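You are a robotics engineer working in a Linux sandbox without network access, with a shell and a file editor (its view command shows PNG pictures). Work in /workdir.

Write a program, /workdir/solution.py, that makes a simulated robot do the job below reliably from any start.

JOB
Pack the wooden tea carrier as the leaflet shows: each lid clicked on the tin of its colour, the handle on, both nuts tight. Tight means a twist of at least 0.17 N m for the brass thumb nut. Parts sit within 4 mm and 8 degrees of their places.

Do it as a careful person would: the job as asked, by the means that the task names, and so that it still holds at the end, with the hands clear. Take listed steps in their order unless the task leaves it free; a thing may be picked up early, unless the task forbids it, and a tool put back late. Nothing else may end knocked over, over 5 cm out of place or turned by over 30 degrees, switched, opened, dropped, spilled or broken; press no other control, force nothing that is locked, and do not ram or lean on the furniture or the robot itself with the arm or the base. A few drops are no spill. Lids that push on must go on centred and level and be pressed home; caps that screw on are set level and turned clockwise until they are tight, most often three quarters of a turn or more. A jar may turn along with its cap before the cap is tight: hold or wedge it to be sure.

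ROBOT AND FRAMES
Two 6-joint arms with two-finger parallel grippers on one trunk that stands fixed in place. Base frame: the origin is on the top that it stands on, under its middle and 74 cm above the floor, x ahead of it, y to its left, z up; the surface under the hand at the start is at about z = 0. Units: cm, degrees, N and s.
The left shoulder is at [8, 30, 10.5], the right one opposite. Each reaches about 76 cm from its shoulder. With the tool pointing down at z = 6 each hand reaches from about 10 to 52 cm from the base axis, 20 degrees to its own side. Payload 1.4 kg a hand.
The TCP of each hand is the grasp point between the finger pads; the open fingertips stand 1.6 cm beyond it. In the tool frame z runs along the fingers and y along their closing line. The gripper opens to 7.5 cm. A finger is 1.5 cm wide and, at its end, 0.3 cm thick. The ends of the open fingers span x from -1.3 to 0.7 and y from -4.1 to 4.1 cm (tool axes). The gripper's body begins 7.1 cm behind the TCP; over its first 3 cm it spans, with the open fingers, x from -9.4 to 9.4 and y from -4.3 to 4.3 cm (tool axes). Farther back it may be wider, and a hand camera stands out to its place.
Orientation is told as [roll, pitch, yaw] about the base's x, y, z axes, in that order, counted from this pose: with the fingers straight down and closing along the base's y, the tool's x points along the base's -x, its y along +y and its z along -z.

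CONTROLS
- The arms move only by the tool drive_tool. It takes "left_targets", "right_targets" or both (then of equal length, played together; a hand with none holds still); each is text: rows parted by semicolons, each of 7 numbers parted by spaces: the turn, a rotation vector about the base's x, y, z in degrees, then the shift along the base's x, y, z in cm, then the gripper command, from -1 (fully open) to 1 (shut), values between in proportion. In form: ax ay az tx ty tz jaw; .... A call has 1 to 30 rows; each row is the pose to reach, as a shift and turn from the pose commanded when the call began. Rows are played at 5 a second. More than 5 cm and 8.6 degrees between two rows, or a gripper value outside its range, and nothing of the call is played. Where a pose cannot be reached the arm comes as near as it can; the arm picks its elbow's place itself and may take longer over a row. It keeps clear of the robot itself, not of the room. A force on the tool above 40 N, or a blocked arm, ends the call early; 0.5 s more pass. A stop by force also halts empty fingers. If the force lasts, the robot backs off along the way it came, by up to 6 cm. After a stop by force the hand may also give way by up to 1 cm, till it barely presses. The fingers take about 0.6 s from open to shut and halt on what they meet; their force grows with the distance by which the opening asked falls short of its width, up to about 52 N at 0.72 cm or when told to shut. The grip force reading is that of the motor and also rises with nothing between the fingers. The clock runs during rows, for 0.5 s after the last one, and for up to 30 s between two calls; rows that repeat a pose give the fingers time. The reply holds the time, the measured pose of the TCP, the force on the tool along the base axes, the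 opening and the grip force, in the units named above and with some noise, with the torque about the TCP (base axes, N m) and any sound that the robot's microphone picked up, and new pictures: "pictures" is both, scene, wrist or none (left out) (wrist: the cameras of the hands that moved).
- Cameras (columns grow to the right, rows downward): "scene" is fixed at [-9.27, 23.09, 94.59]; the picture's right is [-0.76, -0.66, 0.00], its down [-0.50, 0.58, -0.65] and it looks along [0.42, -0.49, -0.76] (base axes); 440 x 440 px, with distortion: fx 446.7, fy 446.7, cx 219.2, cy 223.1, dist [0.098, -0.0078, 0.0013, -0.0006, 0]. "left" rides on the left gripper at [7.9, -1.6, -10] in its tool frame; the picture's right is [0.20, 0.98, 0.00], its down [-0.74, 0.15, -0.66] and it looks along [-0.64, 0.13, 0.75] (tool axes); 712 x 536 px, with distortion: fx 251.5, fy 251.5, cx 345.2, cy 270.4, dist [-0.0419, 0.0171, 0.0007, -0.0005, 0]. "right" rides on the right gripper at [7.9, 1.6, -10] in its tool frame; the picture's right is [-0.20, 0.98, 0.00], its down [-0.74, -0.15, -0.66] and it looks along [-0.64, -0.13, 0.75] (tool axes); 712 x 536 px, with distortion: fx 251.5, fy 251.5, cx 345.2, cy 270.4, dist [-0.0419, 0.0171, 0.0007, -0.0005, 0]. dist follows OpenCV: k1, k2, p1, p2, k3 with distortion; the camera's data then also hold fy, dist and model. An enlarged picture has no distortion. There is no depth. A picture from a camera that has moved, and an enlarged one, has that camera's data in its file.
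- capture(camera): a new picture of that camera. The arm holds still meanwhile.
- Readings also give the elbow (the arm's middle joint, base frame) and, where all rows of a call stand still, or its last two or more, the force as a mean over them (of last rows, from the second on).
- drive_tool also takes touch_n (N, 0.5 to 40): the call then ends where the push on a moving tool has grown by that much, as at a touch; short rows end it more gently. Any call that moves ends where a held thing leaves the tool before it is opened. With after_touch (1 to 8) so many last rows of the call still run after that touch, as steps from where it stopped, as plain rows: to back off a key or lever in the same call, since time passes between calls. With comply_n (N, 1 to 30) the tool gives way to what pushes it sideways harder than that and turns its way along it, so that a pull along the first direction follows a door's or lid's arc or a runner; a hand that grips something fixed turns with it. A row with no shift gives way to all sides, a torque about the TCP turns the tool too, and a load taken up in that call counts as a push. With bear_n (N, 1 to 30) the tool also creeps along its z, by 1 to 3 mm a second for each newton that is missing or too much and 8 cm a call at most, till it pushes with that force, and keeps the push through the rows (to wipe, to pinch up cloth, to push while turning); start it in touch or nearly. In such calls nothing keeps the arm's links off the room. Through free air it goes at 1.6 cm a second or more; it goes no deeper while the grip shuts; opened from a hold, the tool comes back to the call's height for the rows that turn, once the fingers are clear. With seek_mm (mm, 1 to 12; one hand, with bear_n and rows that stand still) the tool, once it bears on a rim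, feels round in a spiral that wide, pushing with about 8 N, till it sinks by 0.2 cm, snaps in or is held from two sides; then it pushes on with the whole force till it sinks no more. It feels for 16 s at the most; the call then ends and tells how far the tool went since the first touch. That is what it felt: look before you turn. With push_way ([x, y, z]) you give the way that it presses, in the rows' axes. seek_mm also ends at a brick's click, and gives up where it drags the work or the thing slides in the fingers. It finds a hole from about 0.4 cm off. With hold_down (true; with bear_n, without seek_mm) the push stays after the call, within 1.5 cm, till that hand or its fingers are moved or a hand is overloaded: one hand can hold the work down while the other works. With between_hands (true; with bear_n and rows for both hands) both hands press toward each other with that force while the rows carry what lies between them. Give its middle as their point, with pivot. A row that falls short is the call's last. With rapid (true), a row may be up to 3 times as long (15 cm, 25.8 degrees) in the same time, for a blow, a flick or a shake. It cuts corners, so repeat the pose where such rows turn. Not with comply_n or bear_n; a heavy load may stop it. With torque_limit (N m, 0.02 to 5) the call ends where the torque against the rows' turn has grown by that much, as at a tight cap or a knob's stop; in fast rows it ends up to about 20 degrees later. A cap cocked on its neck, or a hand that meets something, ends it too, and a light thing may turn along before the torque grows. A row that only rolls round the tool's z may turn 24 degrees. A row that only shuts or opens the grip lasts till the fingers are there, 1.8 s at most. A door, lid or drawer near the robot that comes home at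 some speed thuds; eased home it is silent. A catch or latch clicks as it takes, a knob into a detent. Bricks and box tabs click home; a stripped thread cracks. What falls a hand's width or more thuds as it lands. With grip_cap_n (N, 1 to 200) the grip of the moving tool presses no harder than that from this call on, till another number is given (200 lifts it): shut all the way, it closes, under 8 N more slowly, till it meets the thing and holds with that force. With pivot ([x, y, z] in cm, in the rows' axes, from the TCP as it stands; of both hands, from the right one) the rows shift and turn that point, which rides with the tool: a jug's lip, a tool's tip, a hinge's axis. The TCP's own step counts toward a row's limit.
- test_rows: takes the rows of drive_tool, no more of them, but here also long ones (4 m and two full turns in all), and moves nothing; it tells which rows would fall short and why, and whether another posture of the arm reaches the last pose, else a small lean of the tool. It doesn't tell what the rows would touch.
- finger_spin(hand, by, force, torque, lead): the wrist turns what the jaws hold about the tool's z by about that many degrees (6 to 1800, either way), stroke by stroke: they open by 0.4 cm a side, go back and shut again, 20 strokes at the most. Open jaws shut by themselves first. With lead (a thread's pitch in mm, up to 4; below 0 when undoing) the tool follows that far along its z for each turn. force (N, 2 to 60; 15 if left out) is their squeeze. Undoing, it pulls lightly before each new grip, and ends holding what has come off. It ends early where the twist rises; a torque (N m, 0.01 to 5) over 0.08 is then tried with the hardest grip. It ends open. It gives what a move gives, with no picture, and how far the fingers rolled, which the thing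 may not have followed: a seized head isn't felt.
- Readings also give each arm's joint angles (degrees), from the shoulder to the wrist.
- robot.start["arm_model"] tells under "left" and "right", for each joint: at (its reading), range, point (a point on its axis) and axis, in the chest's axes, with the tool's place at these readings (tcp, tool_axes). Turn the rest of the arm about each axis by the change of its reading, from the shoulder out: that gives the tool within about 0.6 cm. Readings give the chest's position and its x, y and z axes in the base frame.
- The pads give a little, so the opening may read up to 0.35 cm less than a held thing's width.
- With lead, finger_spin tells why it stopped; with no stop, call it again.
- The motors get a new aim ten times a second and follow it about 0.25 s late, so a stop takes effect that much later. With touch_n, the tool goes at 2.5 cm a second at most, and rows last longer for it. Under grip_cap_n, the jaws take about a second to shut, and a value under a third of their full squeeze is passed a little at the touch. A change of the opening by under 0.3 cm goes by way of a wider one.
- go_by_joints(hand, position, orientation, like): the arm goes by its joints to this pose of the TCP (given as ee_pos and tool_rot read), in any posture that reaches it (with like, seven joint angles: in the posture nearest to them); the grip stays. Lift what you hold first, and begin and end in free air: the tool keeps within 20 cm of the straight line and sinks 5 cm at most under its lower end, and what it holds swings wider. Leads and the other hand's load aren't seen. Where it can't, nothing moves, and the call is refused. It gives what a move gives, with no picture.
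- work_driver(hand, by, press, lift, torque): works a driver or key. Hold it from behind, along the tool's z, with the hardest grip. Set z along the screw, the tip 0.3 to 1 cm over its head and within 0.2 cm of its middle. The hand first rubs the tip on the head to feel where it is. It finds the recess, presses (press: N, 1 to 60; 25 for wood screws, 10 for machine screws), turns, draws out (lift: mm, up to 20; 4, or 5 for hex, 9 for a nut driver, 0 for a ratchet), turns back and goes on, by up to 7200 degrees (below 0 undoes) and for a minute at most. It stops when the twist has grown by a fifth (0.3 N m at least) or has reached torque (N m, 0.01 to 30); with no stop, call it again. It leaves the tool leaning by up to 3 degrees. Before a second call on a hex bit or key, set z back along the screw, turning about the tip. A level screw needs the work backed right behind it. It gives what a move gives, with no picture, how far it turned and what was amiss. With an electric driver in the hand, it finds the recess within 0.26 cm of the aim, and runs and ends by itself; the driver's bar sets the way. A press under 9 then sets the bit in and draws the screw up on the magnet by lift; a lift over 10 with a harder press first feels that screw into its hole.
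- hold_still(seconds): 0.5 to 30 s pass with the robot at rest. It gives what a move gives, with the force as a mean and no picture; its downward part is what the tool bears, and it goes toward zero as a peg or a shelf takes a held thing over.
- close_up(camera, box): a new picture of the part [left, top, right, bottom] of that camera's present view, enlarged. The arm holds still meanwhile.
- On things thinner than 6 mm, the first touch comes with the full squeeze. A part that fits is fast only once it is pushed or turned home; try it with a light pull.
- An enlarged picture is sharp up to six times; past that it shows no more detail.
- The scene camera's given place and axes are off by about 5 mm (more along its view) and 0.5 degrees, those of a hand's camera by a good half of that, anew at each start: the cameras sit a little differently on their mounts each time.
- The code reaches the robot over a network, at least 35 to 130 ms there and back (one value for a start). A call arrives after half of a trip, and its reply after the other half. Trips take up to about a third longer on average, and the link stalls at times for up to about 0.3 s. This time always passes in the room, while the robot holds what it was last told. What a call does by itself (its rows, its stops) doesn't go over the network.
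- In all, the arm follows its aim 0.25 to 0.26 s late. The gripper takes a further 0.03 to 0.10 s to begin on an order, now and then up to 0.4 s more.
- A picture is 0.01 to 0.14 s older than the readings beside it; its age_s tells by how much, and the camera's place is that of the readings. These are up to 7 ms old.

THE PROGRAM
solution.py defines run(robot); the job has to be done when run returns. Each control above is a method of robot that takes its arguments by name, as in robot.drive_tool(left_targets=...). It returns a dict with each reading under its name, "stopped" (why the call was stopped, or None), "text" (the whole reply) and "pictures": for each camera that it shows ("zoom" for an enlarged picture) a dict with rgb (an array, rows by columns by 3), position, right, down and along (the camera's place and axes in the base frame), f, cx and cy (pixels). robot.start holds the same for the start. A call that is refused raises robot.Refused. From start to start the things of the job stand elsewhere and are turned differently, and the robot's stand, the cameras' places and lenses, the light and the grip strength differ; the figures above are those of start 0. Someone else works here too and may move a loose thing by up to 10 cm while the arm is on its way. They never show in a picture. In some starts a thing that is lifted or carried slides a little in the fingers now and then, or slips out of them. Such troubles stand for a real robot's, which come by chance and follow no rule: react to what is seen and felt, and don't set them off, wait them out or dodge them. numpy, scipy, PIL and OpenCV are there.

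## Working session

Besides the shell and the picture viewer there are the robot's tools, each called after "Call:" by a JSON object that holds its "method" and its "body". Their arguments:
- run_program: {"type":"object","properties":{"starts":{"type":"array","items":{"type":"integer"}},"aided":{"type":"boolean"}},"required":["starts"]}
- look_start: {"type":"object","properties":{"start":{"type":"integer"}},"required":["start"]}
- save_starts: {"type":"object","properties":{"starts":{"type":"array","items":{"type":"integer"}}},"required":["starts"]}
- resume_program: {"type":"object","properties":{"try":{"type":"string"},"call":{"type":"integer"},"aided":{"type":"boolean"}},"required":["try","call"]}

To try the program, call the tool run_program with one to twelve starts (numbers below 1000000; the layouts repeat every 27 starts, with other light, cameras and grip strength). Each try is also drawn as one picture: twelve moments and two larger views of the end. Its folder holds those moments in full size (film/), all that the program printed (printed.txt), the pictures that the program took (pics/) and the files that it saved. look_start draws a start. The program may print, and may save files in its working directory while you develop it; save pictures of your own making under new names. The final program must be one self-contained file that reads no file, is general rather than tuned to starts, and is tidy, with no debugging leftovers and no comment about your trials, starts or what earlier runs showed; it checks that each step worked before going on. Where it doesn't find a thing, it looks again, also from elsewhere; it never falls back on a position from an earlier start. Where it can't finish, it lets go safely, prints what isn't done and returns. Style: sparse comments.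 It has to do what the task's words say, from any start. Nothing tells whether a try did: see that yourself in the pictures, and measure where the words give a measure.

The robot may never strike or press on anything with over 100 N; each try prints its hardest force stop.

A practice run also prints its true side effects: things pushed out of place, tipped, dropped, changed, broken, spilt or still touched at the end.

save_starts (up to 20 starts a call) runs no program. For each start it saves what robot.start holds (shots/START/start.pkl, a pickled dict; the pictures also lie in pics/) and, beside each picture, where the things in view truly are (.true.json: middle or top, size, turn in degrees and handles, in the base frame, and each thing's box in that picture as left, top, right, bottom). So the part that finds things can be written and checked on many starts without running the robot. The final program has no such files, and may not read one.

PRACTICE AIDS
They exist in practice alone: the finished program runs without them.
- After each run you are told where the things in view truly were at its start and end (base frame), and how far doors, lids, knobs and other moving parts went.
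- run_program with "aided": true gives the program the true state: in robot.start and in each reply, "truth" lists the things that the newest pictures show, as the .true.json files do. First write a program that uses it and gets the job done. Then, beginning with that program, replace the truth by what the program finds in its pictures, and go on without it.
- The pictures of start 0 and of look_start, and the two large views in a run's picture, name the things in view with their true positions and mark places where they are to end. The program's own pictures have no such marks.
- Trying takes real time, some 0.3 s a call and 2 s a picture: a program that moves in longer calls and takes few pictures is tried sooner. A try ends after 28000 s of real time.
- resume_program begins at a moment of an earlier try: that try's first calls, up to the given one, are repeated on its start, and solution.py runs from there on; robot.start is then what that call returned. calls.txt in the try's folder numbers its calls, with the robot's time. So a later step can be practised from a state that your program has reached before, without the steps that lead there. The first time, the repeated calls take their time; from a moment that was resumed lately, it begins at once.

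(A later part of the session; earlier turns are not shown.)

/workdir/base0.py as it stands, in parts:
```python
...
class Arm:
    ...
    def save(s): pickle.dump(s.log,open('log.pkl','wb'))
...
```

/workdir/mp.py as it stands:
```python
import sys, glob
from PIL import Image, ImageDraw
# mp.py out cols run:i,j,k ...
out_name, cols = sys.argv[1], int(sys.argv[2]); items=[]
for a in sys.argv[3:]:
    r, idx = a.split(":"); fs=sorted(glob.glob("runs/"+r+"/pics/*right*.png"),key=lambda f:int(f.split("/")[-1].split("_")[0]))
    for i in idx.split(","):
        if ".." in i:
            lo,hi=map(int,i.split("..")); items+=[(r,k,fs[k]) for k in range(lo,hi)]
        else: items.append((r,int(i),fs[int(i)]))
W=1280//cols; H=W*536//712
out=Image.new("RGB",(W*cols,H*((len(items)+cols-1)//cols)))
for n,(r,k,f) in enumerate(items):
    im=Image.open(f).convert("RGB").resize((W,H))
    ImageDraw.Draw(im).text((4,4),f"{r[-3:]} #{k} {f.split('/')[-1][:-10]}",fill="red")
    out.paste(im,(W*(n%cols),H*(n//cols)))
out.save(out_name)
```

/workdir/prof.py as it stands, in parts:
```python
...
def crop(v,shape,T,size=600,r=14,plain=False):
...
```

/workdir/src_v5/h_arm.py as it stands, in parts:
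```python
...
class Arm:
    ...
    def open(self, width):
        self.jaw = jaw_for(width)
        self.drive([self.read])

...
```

View /workdir/v/a.png

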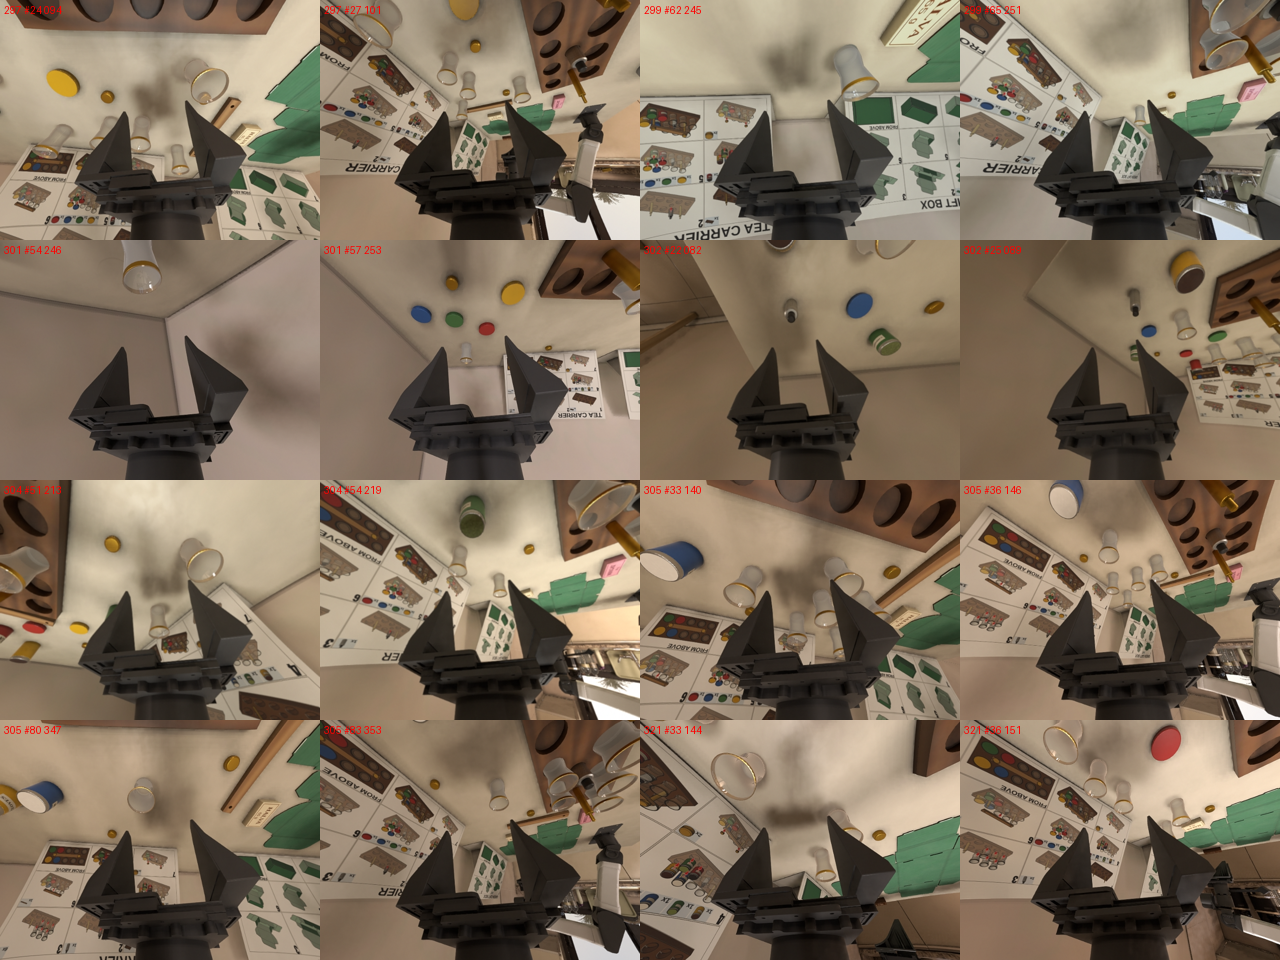

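View /workdir/v/b.png

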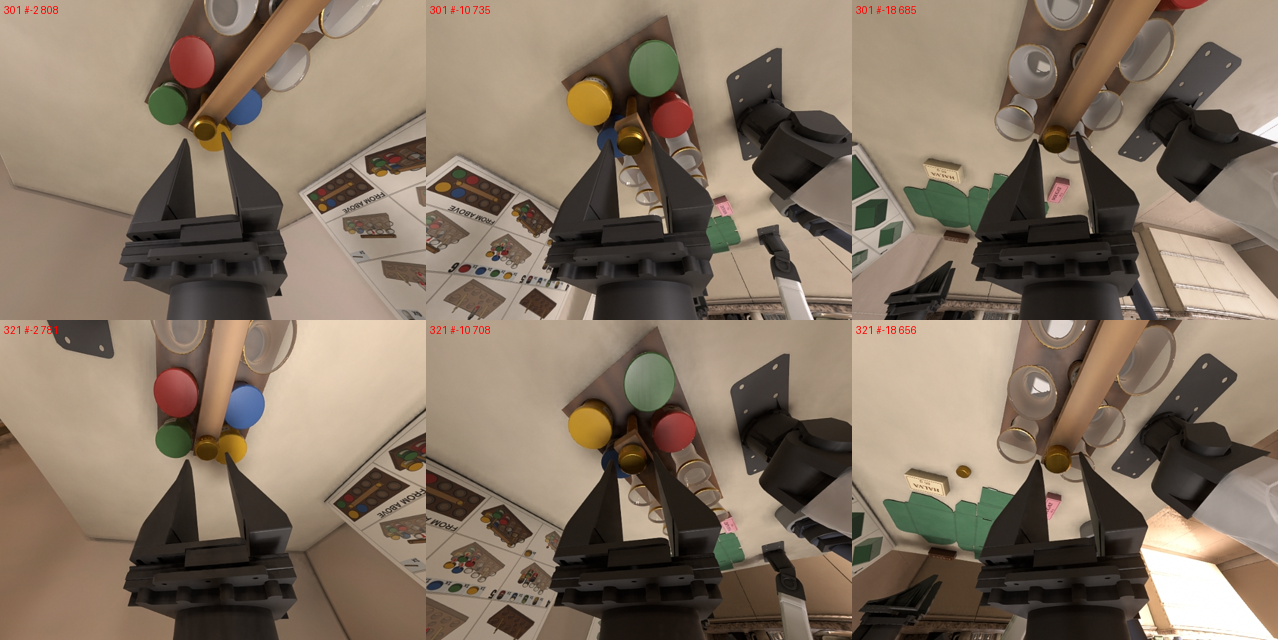

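```bash
cd /workdir; cmp solution.py final_v3.py && echo same; head -12 solution.py; grep -n "#" solution.py | grep -v "# ------" ; grep -niE "trial|start [0-9]|run[s]? showed|debug|truth|aided" solution.py; awk 'length>135' solution.py | wc -l
```

```text
same
"""Packs the tea carrier with the right arm, guided by its hand camera. Units: cm, degrees, N."""
import itertools

import cv2
import numpy as np
from scipy.spatial.transform import Rotation

# ---------------------------------------------------------------- geometry

X, Y, Z = np.eye(3)


102:# The arm's errors: joint offsets, camera mount, tilt and height of the base, link lengths, sag.
176:# Sections of a finger: z, least x, thickness beyond the closing face.
1004:RISES = ((0, 0), (-0.4, 3), (0.4, 3), (-0.9, 3), (0.9, 3), (-1.0, 7), (1.0, 7), (-1.6, 2.5))  # outward slope, from what height
1047:        self.graze = 0.0  # slack for a load that starts out against a neighbour
1048:        self.between = []  # what the open fingers have to pass on both sides
1671:FIRM_TOUCH = 16  # N, more than the joints' friction
1890:TIGHT, SNUG = 0.36, 0.27  # N m as read; joint friction may make up about 0.08 of it
1977:        depth = 0.75 if self.held.kind.circle else 0.3  # from this height it slides home by its own weight
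0
```

Call:
{"method": "run_program", "body": {"starts": [308,309,310,312,313,315,316,317,318,319,320,322]}}

```text
start 308: the program ran to its end; ended at 1360 s after 718 calls; force stops 0; side effects: none; picture: runs/044_start308/film.png
truly, at the start (base frame, cm): wooden tea carrier middle [25.0, -31.0, 6.5], turned -85.0 degrees; tea glass middle [57.9, -32.4, 3.8], turned 166.0 degrees; tea glass middle [55.9, -45.6, 3.8], turned -72.0 degrees; tea glass middle [50.4, -33.4, 3.8], turned 172.0 degrees; tea glass middle [55.8, -17.2, 3.8], turned -159.0 degrees; tea glass middle [58.5, -61.0, 3.8], turned 33.0 degrees; tea glass middle [42.0, -47.3, 3.8], turned -157.0 degrees; red tin middle [16.4, -59.9, 2.9], turned -139.0 degrees; blue tin middle [40.6, -35.8, 2.9], turned 103.0 degrees; green tin middle [48.9, -71.6, 2.9], turned -42.0 degrees; yellow tin middle [25.5, -58.2, 2.9], turned 160.0 degrees; tea infuser middle [50.6, -27.2, 3.9], turned -54.0 degrees; wooden handle bar middle [33.6, -8.7, 0.7], turned 9.0 degrees; red lid middle [45.0, -55.7, 0.6], turned -126.0 degrees; blue lid middle [36.2, -57.7, 0.6], turned -75.0 degrees; green lid middle [34.7, -67.5, 0.6], turned -24.0 degrees
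truly, at the end (base frame, cm): wooden tea carrier middle [25.0, -31.1, 6.5], turned -86.0 degrees; tea glass middle [29.2, -30.8, 4.6], turned 147.0 degrees; tea glass middle [28.8, -24.7, 4.6], turned -106.0 degrees; tea glass middle [20.5, -25.2, 4.6], turned -139.0 degrees; tea glass middle [19.9, -18.9, 4.6], turned -180.0 degrees; tea glass middle [28.2, -18.3, 4.6], turned 98.0 degrees; tea glass middle [20.9, -31.3, 4.6], turned -116.0 degrees; red tin middle [21.4, -37.6, 3.7], turned 28.0 degrees; blue tin middle [29.5, -36.8, 3.7], turned -156.0 degrees; green tin middle [21.8, -43.8, 3.7], turned -76.0 degrees; yellow tin middle [30.0, -43.0, 3.7], turned 171.0 degrees; tea infuser middle [24.7, -27.9, 4.7], turned -141.0 degrees; wooden handle bar middle [24.9, -31.1, 11.4], turned -86.0 degrees; red lid middle [21.4, -37.6, 6.4], turned -145.0 degrees; blue lid middle [29.5, -36.8, 6.4], turned 57.0 degrees; green lid middle [21.8, -43.8, 6.4], turned -125.0 degrees
the glass isn't where it was
a nut is tight at 0.37 N m
a nut is tight at 0.40 N m
the carrier is packed

start 309: the program ran to its end; ended at 1696 s after 1013 calls; force stops 0; side effects: none; picture: runs/044_start309/film.png
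truly, at the start (base frame, cm): wooden tea carrier middle [19.3, -20.7, 6.5], turned -90.0 degrees; tea glass middle [39.7, -4.8, 3.8], turned 37.0 degrees; tea glass middle [32.7, -30.1, 3.8], turned -169.0 degrees; tea glass middle [35.3, -42.4, 3.8], turned -139.0 degrees; tea glass middle [31.2, -22.2, 3.8], turned -78.0 degrees; tea glass middle [48.9, -14.2, 3.8], turned 39.0 degrees; tea glass middle [45.4, -25.6, 3.8], turned -150.0 degrees; red tin middle [20.4, -42.1, 2.9], turned 23.0 degrees; blue tin middle [5.5, -45.7, 2.9], turned 61.0 degrees; green tin middle [33.5, -61.4, 2.9], turned 78.0 degrees; yellow tin middle [15.5, -52.6, 2.9], turned -6.0 degrees; tea infuser middle [46.8, -33.5, 3.9], turned 24.0 degrees; wooden handle bar middle [17.1, -0.5, 0.7], turned -1.0 degrees; red lid middle [48.8, -40.7, 0.6], turned -121.0 degrees; blue lid middle [48.8, -51.7, 0.6], turned -128.0 degrees; green lid middle [40.2, -13.7, 0.6], turned 24.0 degrees
truly, at the end (base frame, cm): wooden tea carrier middle [21.6, -20.7, 6.5], turned -83.0 degrees; tea glass middle [24.8, -14.1, 4.6], turned 178.0 degrees; tea glass middle [17.5, -21.2, 4.6], turned -146.0 degrees; tea glass middle [25.6, -20.3, 4.6], turned -131.0 degrees; tea glass middle [16.7, -15.1, 4.6], turned -92.0 degrees; tea glass middle [24.2, -7.8, 4.6], turned -13.0 degrees; tea glass middle [16.0, -8.8, 4.6], turned -38.0 degrees; red tin middle [18.3, -27.4, 3.7], turned -115.0 degrees; blue tin middle [26.3, -26.5, 3.7], turned 173.0 degrees; green tin middle [18.9, -33.5, 3.7], turned 2.0 degrees; yellow tin middle [27.1, -32.5, 3.7], turned 24.0 degrees; tea infuser middle [21.2, -17.6, 4.7], turned 76.0 degrees; wooden handle bar middle [21.6, -20.7, 11.4], turned 97.0 degrees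; red lid middle [18.3, -27.4, 6.4], turned -54.0 degrees; blue lid middle [26.3, -26.5, 6.4], turned 75.0 degrees; green lid middle [18.9, -33.5, 6.4], turned -82.0 degrees
the red tin slipped out
the blue tin slipped out
the blue tin slipped out
the handle slipped out
a nut is tight at 0.37 N m
a nut is tight at 0.40 N m
the carrier is packed

start 310: the program ran to its end; ended at 1439 s after 766 calls; force stops 0; side effects: none; picture: runs/044_start310/film.png
truly, at the start (base frame, cm): wooden tea carrier middle [25.1, -30.5, 6.5], turned -77.0 degrees; tea glass middle [58.5, -17.7, 3.8], turned -140.0 degrees; tea glass middle [41.1, -16.6, 3.8], turned 91.0 degrees; tea glass middle [43.1, -58.2, 3.8], turned 86.0 degrees; tea glass middle [30.6, -4.5, 3.8], turned -12.0 degrees; tea glass middle [53.2, -33.6, 3.8], turned -30.0 degrees; tea glass middle [49.3, -10.3, 3.8], turned 36.0 degrees; red tin middle [58.6, -44.0, 2.9], turned -96.0 degrees; blue tin middle [23.8, -56.4, 2.9], turned 73.0 degrees; green tin middle [32.9, -55.2, 2.9], turned -90.0 degrees; yellow tin middle [14.5, -53.1, 2.9], turned 41.0 degrees; tea infuser middle [56.0, -52.7, 3.9], turned 33.0 degrees; wooden handle bar middle [31.8, -10.4, 0.7], turned -2.0 degrees; red lid middle [49.1, -46.2, 0.6], turned -114.0 degrees; blue lid middle [31.3, -65.8, 0.6], turned 145.0 degrees; green lid middle [50.7, -69.3, 0.6], turned -29.0 degrees
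truly, at the end (base frame, cm): wooden tea carrier middle [25.0, -30.5, 6.5], turned -78.0 degrees; tea glass middle [26.6, -17.4, 4.6], turned -83.0 degrees; tea glass middle [21.0, -31.4, 4.6], turned -40.0 degrees; tea glass middle [18.3, -19.2, 4.6], turned 135.0 degrees; tea glass middle [19.8, -25.2, 4.6], turned 12.0 degrees; tea glass middle [27.7, -23.5, 4.6], turned 109.0 degrees; tea glass middle [29.0, -29.8, 4.6], turned 78.0 degrees; red tin middle [22.3, -37.5, 3.7], turned -130.0 degrees; blue tin middle [30.4, -35.7, 3.7], turned -125.0 degrees; green tin middle [23.7, -43.4, 3.7], turned -117.0 degrees; yellow tin middle [31.7, -41.9, 3.7], turned 78.0 degrees; tea infuser middle [24.3, -27.5, 4.7], turned 57.0 degrees; wooden handle bar middle [25.1, -30.5, 11.4], turned -78.0 degrees; red lid middle [22.3, -37.5, 6.4], turned -132.0 degrees; blue lid middle [30.4, -35.7, 6.4], turned -84.0 degrees; green lid middle [23.7, -43.4, 6.4], turned -70.0 degrees
the handle slipped out
a nut is tight at 0.38 N m
a nut is tight at 0.40 N m
the carrier is packed

start 312: the program ran to its end; ended at 1495 s after 814 calls; force stops 0; side effects: none; picture: runs/044_start312/film.png
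truly, at the start (base frame, cm): wooden tea carrier middle [24.5, -35.0, 6.5], turned -92.0 degrees; tea glass middle [38.6, -25.4, 3.8], turned -23.0 degrees; tea glass middle [54.1, -25.4, 3.8], turned -57.0 degrees; tea glass middle [40.4, -43.5, 3.8], turned 11.0 degrees; tea glass middle [46.2, -17.5, 3.8], turned -73.0 degrees; tea glass middle [44.4, -56.3, 3.8], turned 36.0 degrees; tea glass middle [37.3, -36.4, 3.8], turned -3.0 degrees; red tin middle [14.0, -64.6, 2.9], turned 176.0 degrees; blue tin middle [6.4, -46.7, 2.9], turned 83.0 degrees; green tin middle [27.9, -75.6, 2.9], turned 97.0 degrees; yellow tin middle [36.1, -56.8, 2.9], turned -108.0 degrees; tea infuser middle [35.1, -64.8, 3.9], turned -163.0 degrees; wooden handle bar middle [23.9, -13.2, 0.7], turned 5.0 degrees; red lid middle [48.4, -45.5, 0.6], turned 46.0 degrees; blue lid middle [21.8, -57.7, 0.6], turned 166.0 degrees; green lid middle [50.0, -72.6, 0.6], turned 153.0 degrees
truly, at the end (base frame, cm): wooden tea carrier middle [25.0, -35.0, 6.5], turned -93.0 degrees; tea glass middle [20.9, -34.7, 4.6], turned -141.0 degrees; tea glass middle [29.8, -23.0, 4.6], turned -105.0 degrees; tea glass middle [21.5, -22.4, 4.6], turned 136.0 degrees; tea glass middle [29.4, -29.0, 4.6], turned -91.0 degrees; tea glass middle [29.1, -35.3, 4.6], turned -72.0 degrees; tea glass middle [21.3, -28.6, 4.6], turned 107.0 degrees; red tin middle [20.5, -41.1, 3.7], turned -165.0 degrees; blue tin middle [28.7, -41.4, 3.7], turned -69.0 degrees; green tin middle [20.4, -47.1, 3.7], turned -34.0 degrees; yellow tin middle [28.5, -47.7, 3.7], turned -126.0 degrees; tea infuser middle [25.1, -32.0, 4.7], turned -90.0 degrees; wooden handle bar middle [25.0, -35.0, 11.4], turned -93.0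 degrees; red lid middle [20.5, -41.1, 6.4], turned 5.0 degrees; blue lid middle [28.7, -41.4, 6.4], turned -47.0 degrees; green lid middle [20.4, -47.1, 6.4], turned 135.0 degrees
the glass isn't where it was
a nut is tight at 0.38 N m
a nut is tight at 0.38 N m
the carrier is packed

start 313: the program ran to its end; ended at 1272 s after 690 calls; force stops 0; side effects: none; picture: runs/044_start313/film.png
truly, at the start (base frame, cm): wooden tea carrier middle [24.1, -29.9, 6.5], turned -79.0 degrees; tea glass middle [42.8, -18.4, 3.8], turned -4.0 degrees; tea glass middle [50.3, -39.5, 3.8], turned 88.0 degrees; tea glass middle [39.4, -33.7, 3.8], turned 15.0 degrees; tea glass middle [42.9, -51.2, 3.8], turned -165.0 degrees; tea glass middle [56.5, -23.0, 3.8], turned 169.0 degrees; tea glass middle [53.5, -6.9, 3.8], turned -67.0 degrees; red tin middle [34.0, -53.0, 2.9], turned 29.0 degrees; blue tin middle [42.1, -63.4, 2.9], turned -173.0 degrees; green tin middle [16.0, -53.3, 2.9], turned 74.0 degrees; yellow tin middle [30.8, -61.5, 2.9], turned 95.0 degrees; tea infuser middle [27.6, -53.9, 3.9], turned 107.0 degrees; wooden handle bar middle [36.2, -5.7, 0.7], turned 15.0 degrees; red lid middle [50.2, -49.5, 0.6], turned -90.0 degrees; blue lid middle [54.9, -59.7, 0.6], turned -38.0 degrees; green lid middle [58.6, -49.4, 0.6], turned 101.0 degrees
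truly, at the end (base frame, cm): wooden tea carrier middle [24.2, -30.0, 6.5], turned -80.0 degrees; tea glass middle [20.1, -30.8, 4.6], turned -99.0 degrees; tea glass middle [27.3, -23.1, 4.6], turned 38.0 degrees; tea glass middle [19.2, -24.6, 4.6], turned 85.0 degrees; tea glass middle [18.0, -18.3, 4.6], turned -42.0 degrees; tea glass middle [28.2, -29.4, 4.6], turned -9.0 degrees; tea glass middle [26.0, -17.2, 4.6], turned -34.0 degrees; red tin middle [21.2, -36.7, 3.7], turned 70.0 degrees; blue tin middle [29.2, -35.4, 3.7], turned 77.0 degrees; green tin middle [22.3, -42.8, 3.7], turned 62.0 degrees; yellow tin middle [30.3, -41.4, 3.7], turned 75.0 degrees; tea infuser middle [23.7, -26.9, 4.7], turned 80.0 degrees; wooden handle bar middle [24.1, -30.0, 11.4], turned -80.0 degrees; red lid middle [21.2, -36.7, 6.4], turned -107.0 degrees; blue lid middle [29.2, -35.4, 6.4], turned -104.0 degrees; green lid middle [22.3, -42.8, 6.4], turned -9.0 degrees
a nut is tight at 0.39 N m
a nut is tight at 0.38 N m
the carrier is packed

start 315: the program ran to its end; ended at 1406 s after 730 calls; force stops 0; side effects: none; picture: runs/044_start315/film.png
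truly, at the start (base frame, cm): wooden tea carrier middle [29.0, -30.5, 6.5], turned -90.0 degrees; tea glass middle [41.1, -50.5, 3.8], turned 149.0 degrees; tea glass middle [49.1, -15.2, 3.8], turned 158.0 degrees; tea glass middle [48.3, -29.2, 3.8], turned 84.0 degrees; tea glass middle [50.8, -38.9, 3.8], turned -100.0 degrees; tea glass middle [61.8, -7.7, 3.8], turned 73.0 degrees; tea glass middle [40.4, -34.0, 3.8], turned -176.0 degrees; red tin middle [25.9, -66.9, 2.9], turned 177.0 degrees; blue tin middle [26.8, -54.3, 2.9], turned -112.0 degrees; green tin middle [11.2, -41.7, 2.9], turned -47.0 degrees; yellow tin middle [41.0, -63.4, 2.9], turned -141.0 degrees; tea infuser middle [44.3, -39.8, 3.9], turned -33.0 degrees; wooden handle bar middle [31.8, -10.3, 0.7], turned 6.0 degrees; red lid middle [49.9, -59.8, 0.6], turned -178.0 degrees; blue lid middle [49.5, -49.1, 0.6], turned -51.0 degrees; green lid middle [14.9, -57.7, 0.6], turned 124.0 degrees
truly, at the end (base frame, cm): wooden tea carrier middle [29.1, -30.5, 6.5], turned -90.0 degrees; tea glass middle [25.0, -24.3, 4.6], turned -129.0 degrees; tea glass middle [33.2, -24.4, 4.6], turned 82.0 degrees; tea glass middle [25.1, -18.1, 4.6], turned -89.0 degrees; tea glass middle [33.1, -30.5, 4.6], turned -100.0 degrees; tea glass middle [33.2, -18.2, 4.6], turned 96.0 degrees; tea glass middle [25.1, -30.4, 4.6], turned -169.0 degrees; red tin middle [24.9, -36.6, 3.7], turned -87.0 degrees; blue tin middle [33.1, -36.7, 3.7], turned 30.0 degrees; green tin middle [24.9, -42.8, 3.7], turned -115.0 degrees; yellow tin middle [33.2, -42.9, 3.7], turned -30.0 degrees; tea infuser middle [29.0, -27.3, 4.7], turned 49.0 degrees; wooden handle bar middle [29.1, -30.4, 11.4], turned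 -90.0 degrees; red lid middle [24.9, -36.6, 6.4], turned -67.0 degrees; blue lid middle [33.1, -36.7, 6.4], turned 143.0 degrees; green lid middle [24.9, -42.8, 6.4], turned 93.0 degrees
the glass isn't where it was
a nut is tight at 0.37 N m
a nut is tight at 0.39 N m
the carrier is packed

start 316: the program ran to its end; ended at 1475 s after 775 calls; force stops 0; side effects: none; picture: runs/044_start316/film.png
truly, at the start (base frame, cm): wooden tea carrier middle [28.2, -30.3, 6.5], turned -88.0 degrees; tea glass middle [46.2, -36.6, 3.8], turned -106.0 degrees; tea glass middle [42.8, -54.1, 3.8], turned -5.0 degrees; tea glass middle [15.3, -42.7, 3.8], turned -2.0 degrees; tea glass middle [57.4, -8.9, 3.8], turned -3.0 degrees; tea glass middle [57.4, -26.3, 3.8], turned -108.0 degrees; tea glass middle [52.2, -46.3, 3.8], turned -60.0 degrees; red tin middle [36.8, -71.9, 2.9], turned 63.0 degrees; blue tin middle [31.8, -52.3, 2.9], turned 177.0 degrees; green tin middle [28.2, -70.9, 2.9], turned 132.0 degrees; yellow tin middle [17.8, -61.3, 2.9], turned 148.0 degrees; tea infuser middle [54.9, -56.1, 3.9], turned -37.0 degrees; wooden handle bar middle [28.5, -8.9, 0.7], turned -6.0 degrees; red lid middle [41.3, -63.6, 0.6], turned 178.0 degrees; blue lid middle [45.4, -23.5, 0.6], turned -110.0 degrees; green lid middle [27.8, -62.1, 0.6], turned -163.0 degrees
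truly, at the end (base frame, cm): wooden tea carrier middle [28.4, -30.2, 6.5], turned -88.0 degrees; tea glass middle [24.2, -24.1, 4.6], turned -45.0 degrees; tea glass middle [24.0, -17.8, 4.6], turned 21.0 degrees; tea glass middle [24.4, -30.4, 4.6], turned 75.0 degrees; tea glass middle [32.3, -24.0, 4.6], turned -133.0 degrees; tea glass middle [32.2, -17.7, 4.6], turned -62.0 degrees; tea glass middle [32.5, -30.2, 4.6], turned -65.0 degrees; red tin middle [24.5, -36.6, 3.7], turned -122.0 degrees; blue tin middle [32.7, -36.2, 3.7], turned -53.0 degrees; green tin middle [24.7, -42.7, 3.7], turned -7.0 degrees; yellow tin middle [32.8, -42.4, 3.7], turned 171.0 degrees; tea infuser middle [28.3, -27.1, 4.7], turned -95.0 degrees; wooden handle bar middle [28.4, -30.2, 11.4], turned 92.0 degrees; red lid middle [24.5, -36.6, 6.4], turned 172.0 degrees; blue lid middle [32.7, -36.2, 6.4], turned -11.0 degrees; green lid middle [24.7, -42.7, 6.4], turned 146.0 degrees
the glass isn't where it was
the green tin slipped out
a nut is tight at 0.41 N m
a nut is tight at 0.37 N m
the carrier is packed

start 317: the program ran to its end; ended at 1528 s after 790 calls; force stops 0; side effects: none; picture: runs/044_start317/film.png
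truly, at the start (base frame, cm): wooden tea carrier middle [22.6, -24.0, 6.5], turned -89.0 degrees; tea glass middle [36.1, -11.8, 3.8], turned 1.0 degrees; tea glass middle [43.5, -16.3, 3.8], turned 158.0 degrees; tea glass middle [52.5, -18.7, 3.8], turned 115.0 degrees; tea glass middle [43.5, -35.8, 3.8], turned -172.0 degrees; tea glass middle [52.9, -30.5, 3.8], turned -60.0 degrees; tea glass middle [36.9, -27.8, 3.8], turned 70.0 degrees; red tin middle [53.2, -53.2, 2.9], turned 142.0 degrees; blue tin middle [22.0, -61.6, 2.9], turned 56.0 degrees; green tin middle [35.4, -41.4, 2.9], turned -5.0 degrees; yellow tin middle [16.3, -51.2, 2.9], turned 106.0 degrees; tea infuser middle [55.0, -9.8, 3.9], turned 50.0 degrees; wooden handle bar middle [28.5, -5.0, 0.7], turned 0.0 degrees; red lid middle [53.3, -44.7, 0.6], turned -100.0 degrees; blue lid middle [34.1, -60.4, 0.6], turned 163.0 degrees; green lid middle [43.9, -51.8, 0.6], turned 134.0 degrees
truly, at the end (base frame, cm): wooden tea carrier middle [24.5, -24.0, 6.5], turned -83.0 degrees; tea glass middle [19.9, -18.2, 4.6], turned 89.0 degrees; tea glass middle [28.5, -23.6, 4.6], turned 149.0 degrees; tea glass middle [27.3, -11.1, 4.6], turned -97.0 degrees; tea glass middle [18.9, -12.1, 4.6], turned -60.0 degrees; tea glass middle [27.7, -17.3, 4.6], turned 177.0 degrees; tea glass middle [20.5, -24.4, 4.6], turned 75.0 degrees; red tin middle [21.2, -30.7, 3.7], turned 103.0 degrees; blue tin middle [29.2, -29.6, 3.7], turned 159.0 degrees; green tin middle [21.9, -36.8, 3.7], turned -43.0 degrees; yellow tin middle [30.0, -35.9, 3.7], turned 142.0 degrees; tea infuser middle [24.1, -20.8, 4.7], turned -100.0 degrees; wooden handle bar middle [24.5, -24.0, 11.4], turned 97.0 degrees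; red lid middle [21.2, -30.7, 6.4], turned -26.0 degrees; blue lid middle [29.2, -29.6, 6.4], turned -90.0 degrees; green lid middle [21.9, -36.8, 6.4], turned 79.0 degrees
the glass wasn't gripped
the glass isn't where it was
a nut is tight at 0.41 N m
a nut is tight at 0.45 N m
the carrier is packed

start 318: the program ran to its end; ended at 1350 s after 739 calls; force stops 0; side effects: none; picture: runs/044_start318/film.png
truly, at the start (base frame, cm): wooden tea carrier middle [22.1, -25.0, 6.5], turned -89.0 degrees; tea glass middle [53.3, -13.2, 3.8], turned 56.0 degrees; tea glass middle [44.1, -14.0, 3.8], turned -135.0 degrees; tea glass middle [32.4, -50.7, 3.8], turned -130.0 degrees; tea glass middle [54.4, -25.3, 3.8], turned -113.0 degrees; tea glass middle [45.2, -2.1, 3.8], turned 58.0 degrees; tea glass middle [54.9, -38.5, 3.8], turned 62.0 degrees; red tin middle [28.4, -62.6, 2.9], turned -76.0 degrees; blue tin middle [19.2, -50.8, 2.9], turned 13.0 degrees; green tin middle [39.1, -64.2, 2.9], turned 118.0 degrees; yellow tin middle [52.6, -54.6, 2.9], turned -43.0 degrees; tea infuser middle [35.2, -22.7, 3.9], turned 75.0 degrees; wooden handle bar middle [26.9, -3.9, 0.7], turned -2.0 degrees; red lid middle [46.4, -42.5, 0.6], turned 107.0 degrees; blue lid middle [35.7, -14.9, 0.6], turned 160.0 degrees; green lid middle [2.2, -51.7, 0.6], turned -23.0 degrees
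truly, at the end (base frame, cm): wooden tea carrier middle [23.3, -24.7, 6.5], turned -86.0 degrees; tea glass middle [26.6, -11.9, 4.6], turned -134.0 degrees; tea glass middle [18.9, -18.6, 4.6], turned -93.0 degrees; tea glass middle [19.4, -24.9, 4.6], turned -72.0 degrees; tea glass middle [27.4, -24.3, 4.6], turned -25.0 degrees; tea glass middle [18.4, -12.5, 4.6], turned 25.0 degrees; tea glass middle [27.1, -18.2, 4.6], turned -128.0 degrees; red tin middle [19.7, -31.2, 3.7], turned 33.0 degrees; blue tin middle [27.8, -30.5, 3.7], turned 167.0 degrees; green tin middle [20.1, -37.3, 3.7], turned -12.0 degrees; yellow tin middle [28.3, -36.7, 3.7], turned 52.0 degrees; tea infuser middle [23.0, -21.5, 4.7], turned 57.0 degrees; wooden handle bar middle [23.4, -24.6, 11.4], turned 94.0 degrees; red lid middle [19.7, -31.2, 6.4], turned 75.0 degrees; blue lid middle [27.8, -30.5, 6.4], turned -135.0 degrees; green lid middle [20.1, -37.3, 6.4], turned -26.0 degrees
a nut is tight at 0.37 N m
a nut is tight at 0.39 N m
the carrier is packed

start 319: the program ran to its end; ended at 1409 s after 783 calls; force stops 0; side effects: none; picture: runs/044_start319/film.png
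truly, at the start (base frame, cm): wooden tea carrier middle [22.9, -25.6, 6.5], turned -81.0 degrees; tea glass middle [38.2, -16.0, 3.8], turned 14.0 degrees; tea glass middle [45.4, -5.9, 3.8], turned -157.0 degrees; tea glass middle [53.7, -48.3, 3.8], turned 86.0 degrees; tea glass middle [51.5, -20.5, 3.8], turned -5.0 degrees; tea glass middle [52.6, -33.0, 3.8], turned 21.0 degrees; tea glass middle [54.0, -5.6, 3.8], turned 17.0 degrees; red tin middle [15.3, -52.7, 2.9], turned -144.0 degrees; blue tin middle [38.1, -28.3, 2.9], turned 116.0 degrees; green tin middle [41.8, -40.9, 2.9], turned 47.0 degrees; yellow tin middle [7.4, -60.3, 2.9], turned 103.0 degrees; tea infuser middle [46.3, -32.5, 3.9], turned -17.0 degrees; wooden handle bar middle [26.5, -4.6, 0.7], turned -1.0 degrees; red lid middle [26.3, -66.5, 0.6], turned -35.0 degrees; blue lid middle [38.0, -54.4, 0.6], turned 127.0 degrees; green lid middle [37.4, -68.4, 0.6], turned -125.0 degrees
truly, at the end (base frame, cm): wooden tea carrier middle [23.2, -25.7, 6.5], turned -81.0 degrees; tea glass middle [19.2, -26.5, 4.6], turned 17.0 degrees; tea glass middle [18.1, -20.4, 4.6], turned -110.0 degrees; tea glass middle [26.2, -19.0, 4.6], turned 59.0 degrees; tea glass middle [17.2, -14.2, 4.6], turned -17.0 degrees; tea glass middle [27.1, -25.1, 4.6], turned 15.0 degrees; tea glass middle [25.3, -12.9, 4.6], turned 22.0 degrees; red tin middle [20.1, -32.5, 3.7], turned 23.0 degrees; blue tin middle [28.1, -31.2, 3.7], turned -153.0 degrees; green tin middle [20.9, -38.7, 3.7], turned -18.0 degrees; yellow tin middle [29.1, -37.3, 3.7], turned 150.0 degrees; tea infuser middle [22.6, -22.6, 4.7], turned -44.0 degrees; wooden handle bar middle [23.2, -25.8, 11.4], turned 98.0 degrees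; red lid middle [20.1, -32.5, 6.4], turned -56.0 degrees; blue lid middle [28.1, -31.2, 6.4], turned -97.0 degrees; green lid middle [20.9, -38.7, 6.4], turned 88.0 degrees
a nut is tight at 0.40 N m
a nut is tight at 0.50 N m
the carrier is packed

start 320: the program ran to its end; ended at 1379 s after 734 calls; force stops 0; side effects: none; picture: runs/044_start320/film.png
truly, at the start (base frame, cm): wooden tea carrier middle [26.8, -28.9, 6.5], turned -91.0 degrees; tea glass middle [40.8, -31.8, 3.8], turned -25.0 degrees; tea glass middle [50.7, -7.5, 3.8], turned -30.0 degrees; tea glass middle [28.5, -4.2, 3.8], turned -59.0 degrees; tea glass middle [54.2, -21.6, 3.8], turned -103.0 degrees; tea glass middle [42.9, -42.7, 3.8], turned -92.0 degrees; tea glass middle [53.2, -42.9, 3.8], turned -7.0 degrees; red tin middle [17.5, -67.9, 2.9], turned 162.0 degrees; blue tin middle [26.2, -55.3, 2.9], turned -110.0 degrees; yellow tin middle [9.6, -65.4, 2.9], turned 148.0 degrees; tea infuser middle [53.4, -34.7, 3.9], turned -43.0 degrees; wooden handle bar middle [33.5, -10.0, 0.7], turned 0.0 degrees; red lid middle [54.4, -64.3, 0.6], turned 161.0 degrees; blue lid middle [45.3, -54.6, 0.6], turned -17.0 degrees; green lid middle [37.2, -68.2, 0.6], turned -84.0 degrees; yellow lid middle [57.4, -55.2, 0.6], turned 138.0 degrees
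truly, at the end (base frame, cm): wooden tea carrier middle [26.8, -29.0, 6.5], turned -92.0 degrees; tea glass middle [22.9, -22.6, 4.6], turned 34.0 degrees; tea glass middle [31.3, -16.7, 4.6], turned 118.0 degrees; tea glass middle [22.8, -28.9, 4.6], turned -75.0 degrees; tea glass middle [31.0, -22.8, 4.6], turned 135.0 degrees; tea glass middle [23.0, -16.3, 4.6], turned 34.0 degrees; tea glass middle [30.9, -29.2, 4.6], turned -129.0 degrees; red tin middle [22.5, -35.0, 3.7], turned -102.0 degrees; blue tin middle [30.7, -35.3, 3.7], turned 30.0 degrees; green tin middle [22.3, -41.1, 3.7], turned -127.0 degrees; yellow tin middle [30.4, -41.6, 3.7], turned -170.0 degrees; tea infuser middle [26.9, -25.8, 4.7], turned -150.0 degrees; wooden handle bar middle [26.8, -29.0, 11.4], turned 88.0 degrees; red lid middle [22.5, -35.0, 6.4], turned 115.0 degrees; blue lid middle [30.7, -35.3, 6.4], turned 124.0 degrees; green lid middle [22.3, -41.1, 6.4], turned 139.0 degrees
the glass isn't where it was
a nut is tight at 0.38 N m
a nut is tight at 0.39 N m
the carrier is packed

start 322: the program ran to its end; ended at 1334 s after 770 calls; force stops 0; side effects: none; picture: runs/044_start322/film.png
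truly, at the start (base frame, cm): wooden tea carrier middle [22.7, -34.0, 6.5], turned -93.0 degrees; tea glass middle [35.8, -21.5, 3.8], turned -91.0 degrees; tea glass middle [38.6, -9.0, 3.8], turned 76.0 degrees; tea glass middle [45.5, -24.1, 3.8], turned 14.0 degrees; tea glass middle [49.2, -11.5, 3.8], turned 29.0 degrees; tea glass middle [41.4, -37.8, 3.8], turned -50.0 degrees; tea glass middle [52.5, -32.4, 3.8], turned 38.0 degrees; red tin middle [45.3, -62.3, 2.9], turned 86.0 degrees; blue tin middle [5.3, -46.3, 2.9], turned 24.0 degrees; green tin middle [30.7, -60.4, 2.9], turned 47.0 degrees; yellow tin middle [15.3, -57.9, 2.9], turned -50.0 degrees; tea infuser middle [34.0, -32.3, 3.9], turned -164.0 degrees; wooden handle bar middle [28.5, -15.0, 0.7], turned 0.0 degrees; red lid middle [31.5, -71.0, 0.6], turned -167.0 degrees; blue lid middle [46.6, -51.3, 0.6], turned 0.0 degrees; green lid middle [48.1, -74.4, 0.6], turned -110.0 degrees
truly, at the end (base frame, cm): wooden tea carrier middle [22.9, -34.0, 6.5], turned -93.0 degrees; tea glass middle [19.3, -27.5, 4.6], turned -57.0 degrees; tea glass middle [19.5, -21.4, 4.6], turned 133.0 degrees; tea glass middle [27.3, -28.0, 4.6], turned -34.0 degrees; tea glass middle [27.7, -21.8, 4.6], turned 63.0 degrees; tea glass middle [18.8, -33.7, 4.6], turned -129.0 degrees; tea glass middle [27.0, -34.2, 4.6], turned -18.0 degrees; red tin middle [18.4, -39.9, 3.7], turned 67.0 degrees; blue tin middle [26.6, -40.4, 3.7], turned -137.0 degrees; green tin middle [18.0, -46.2, 3.7], turned 1.0 degrees; yellow tin middle [26.2, -46.5, 3.7], turned -31.0 degrees; tea infuser middle [22.9, -30.8, 4.7], turned 133.0 degrees; wooden handle bar middle [22.8, -33.9, 11.4], turned -94.0 degrees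; red lid middle [18.4, -39.9, 6.4], turned -171.0 degrees; blue lid middle [26.6, -40.4, 6.4], turned 42.0 degrees; green lid middle [18.0, -46.2, 6.4], turned -143.0 degrees
a nut is tight at 0.37 N m
a nut is tight at 0.39 N m
the carrier is packed
```

```bash
cd /workdir; python3 - <<'EOF'
import glob,re
from PIL import Image, ImageDraw
runs=sorted(glob.glob('runs/044_*'))
out=Image.new("RGB",(1500,4*340))
for i,r in enumerate(runs):
    fs=sorted(glob.glob(r+'/pics/*right*.png'),key=lambda f:int(f.split('/')[-1].split('_')[0]))
    im=Image.open(fs[-1]).convert("RGB").crop((110,30,610,370)); ImageDraw.Draw(im).text((4,4),r[-3:],fill="white")
    out.paste(im,(500*(i%3),340*(i//3)))
    calls=[l.split()[-1] for l in open(r+'/calls.txt') if l.strip()]
    seq=''.join('c' if c=='capture' else 'd' for c in calls if c!='test_rows')
    print(r[-3:],len(fs),[seq[:m.start()].count('c')+1 for m in re.finditer('cc',seq)])
out.save('v/a.png')
EOF
```

```text
308 154 [35]
309 197 []
310 161 []
312 160 [29]
313 139 []
315 157 [33]
316 170 [68]
317 172 []
318 148 []
319 152 []
320 154 [27]
322 152 []
```

View /workdir/v/a.png

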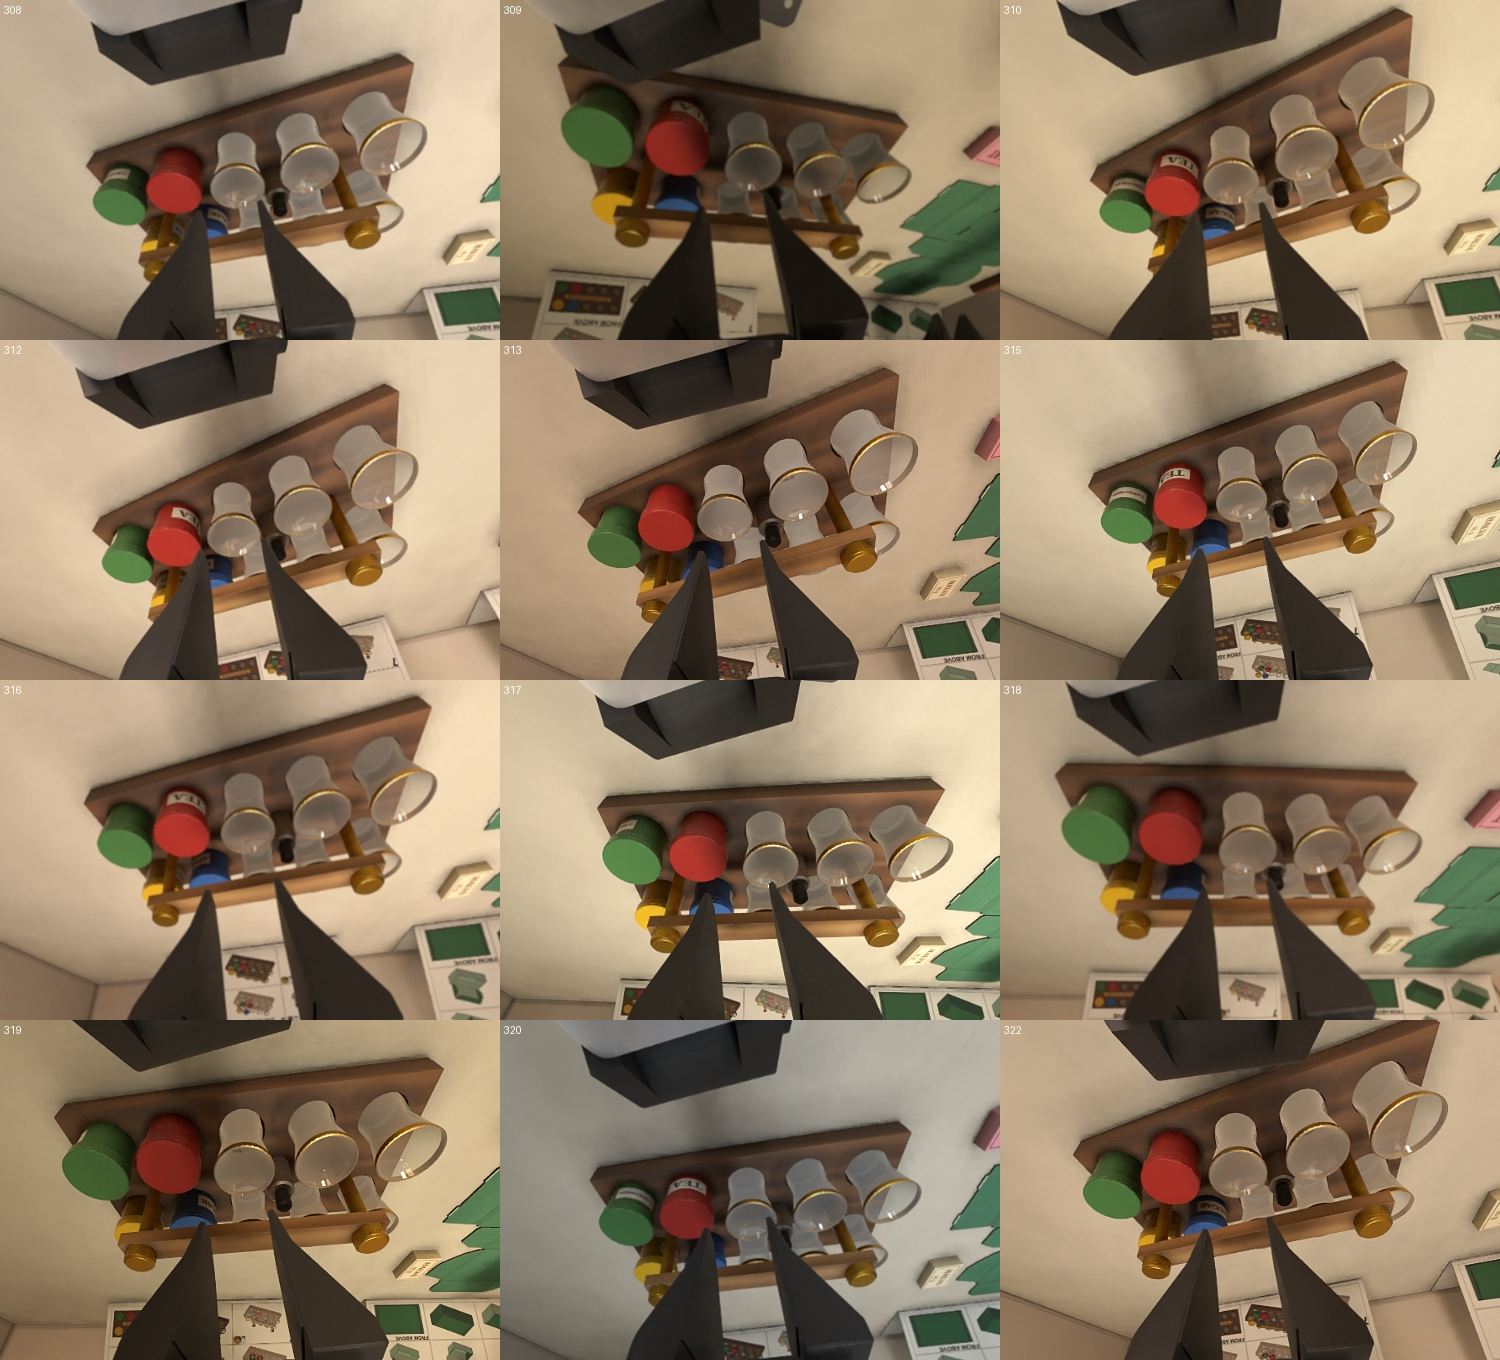

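```bash
cd /workdir; python3 mp.py v/a.png 8 044_start317:26..74; python3 mp.py v/b.png 4 044_start310:-2,-17 044_start312:-2,-17 044_start308:35 044_start312:29 044_start315:33 044_start316:68 044_start320:27
```

```text
(no output)
```

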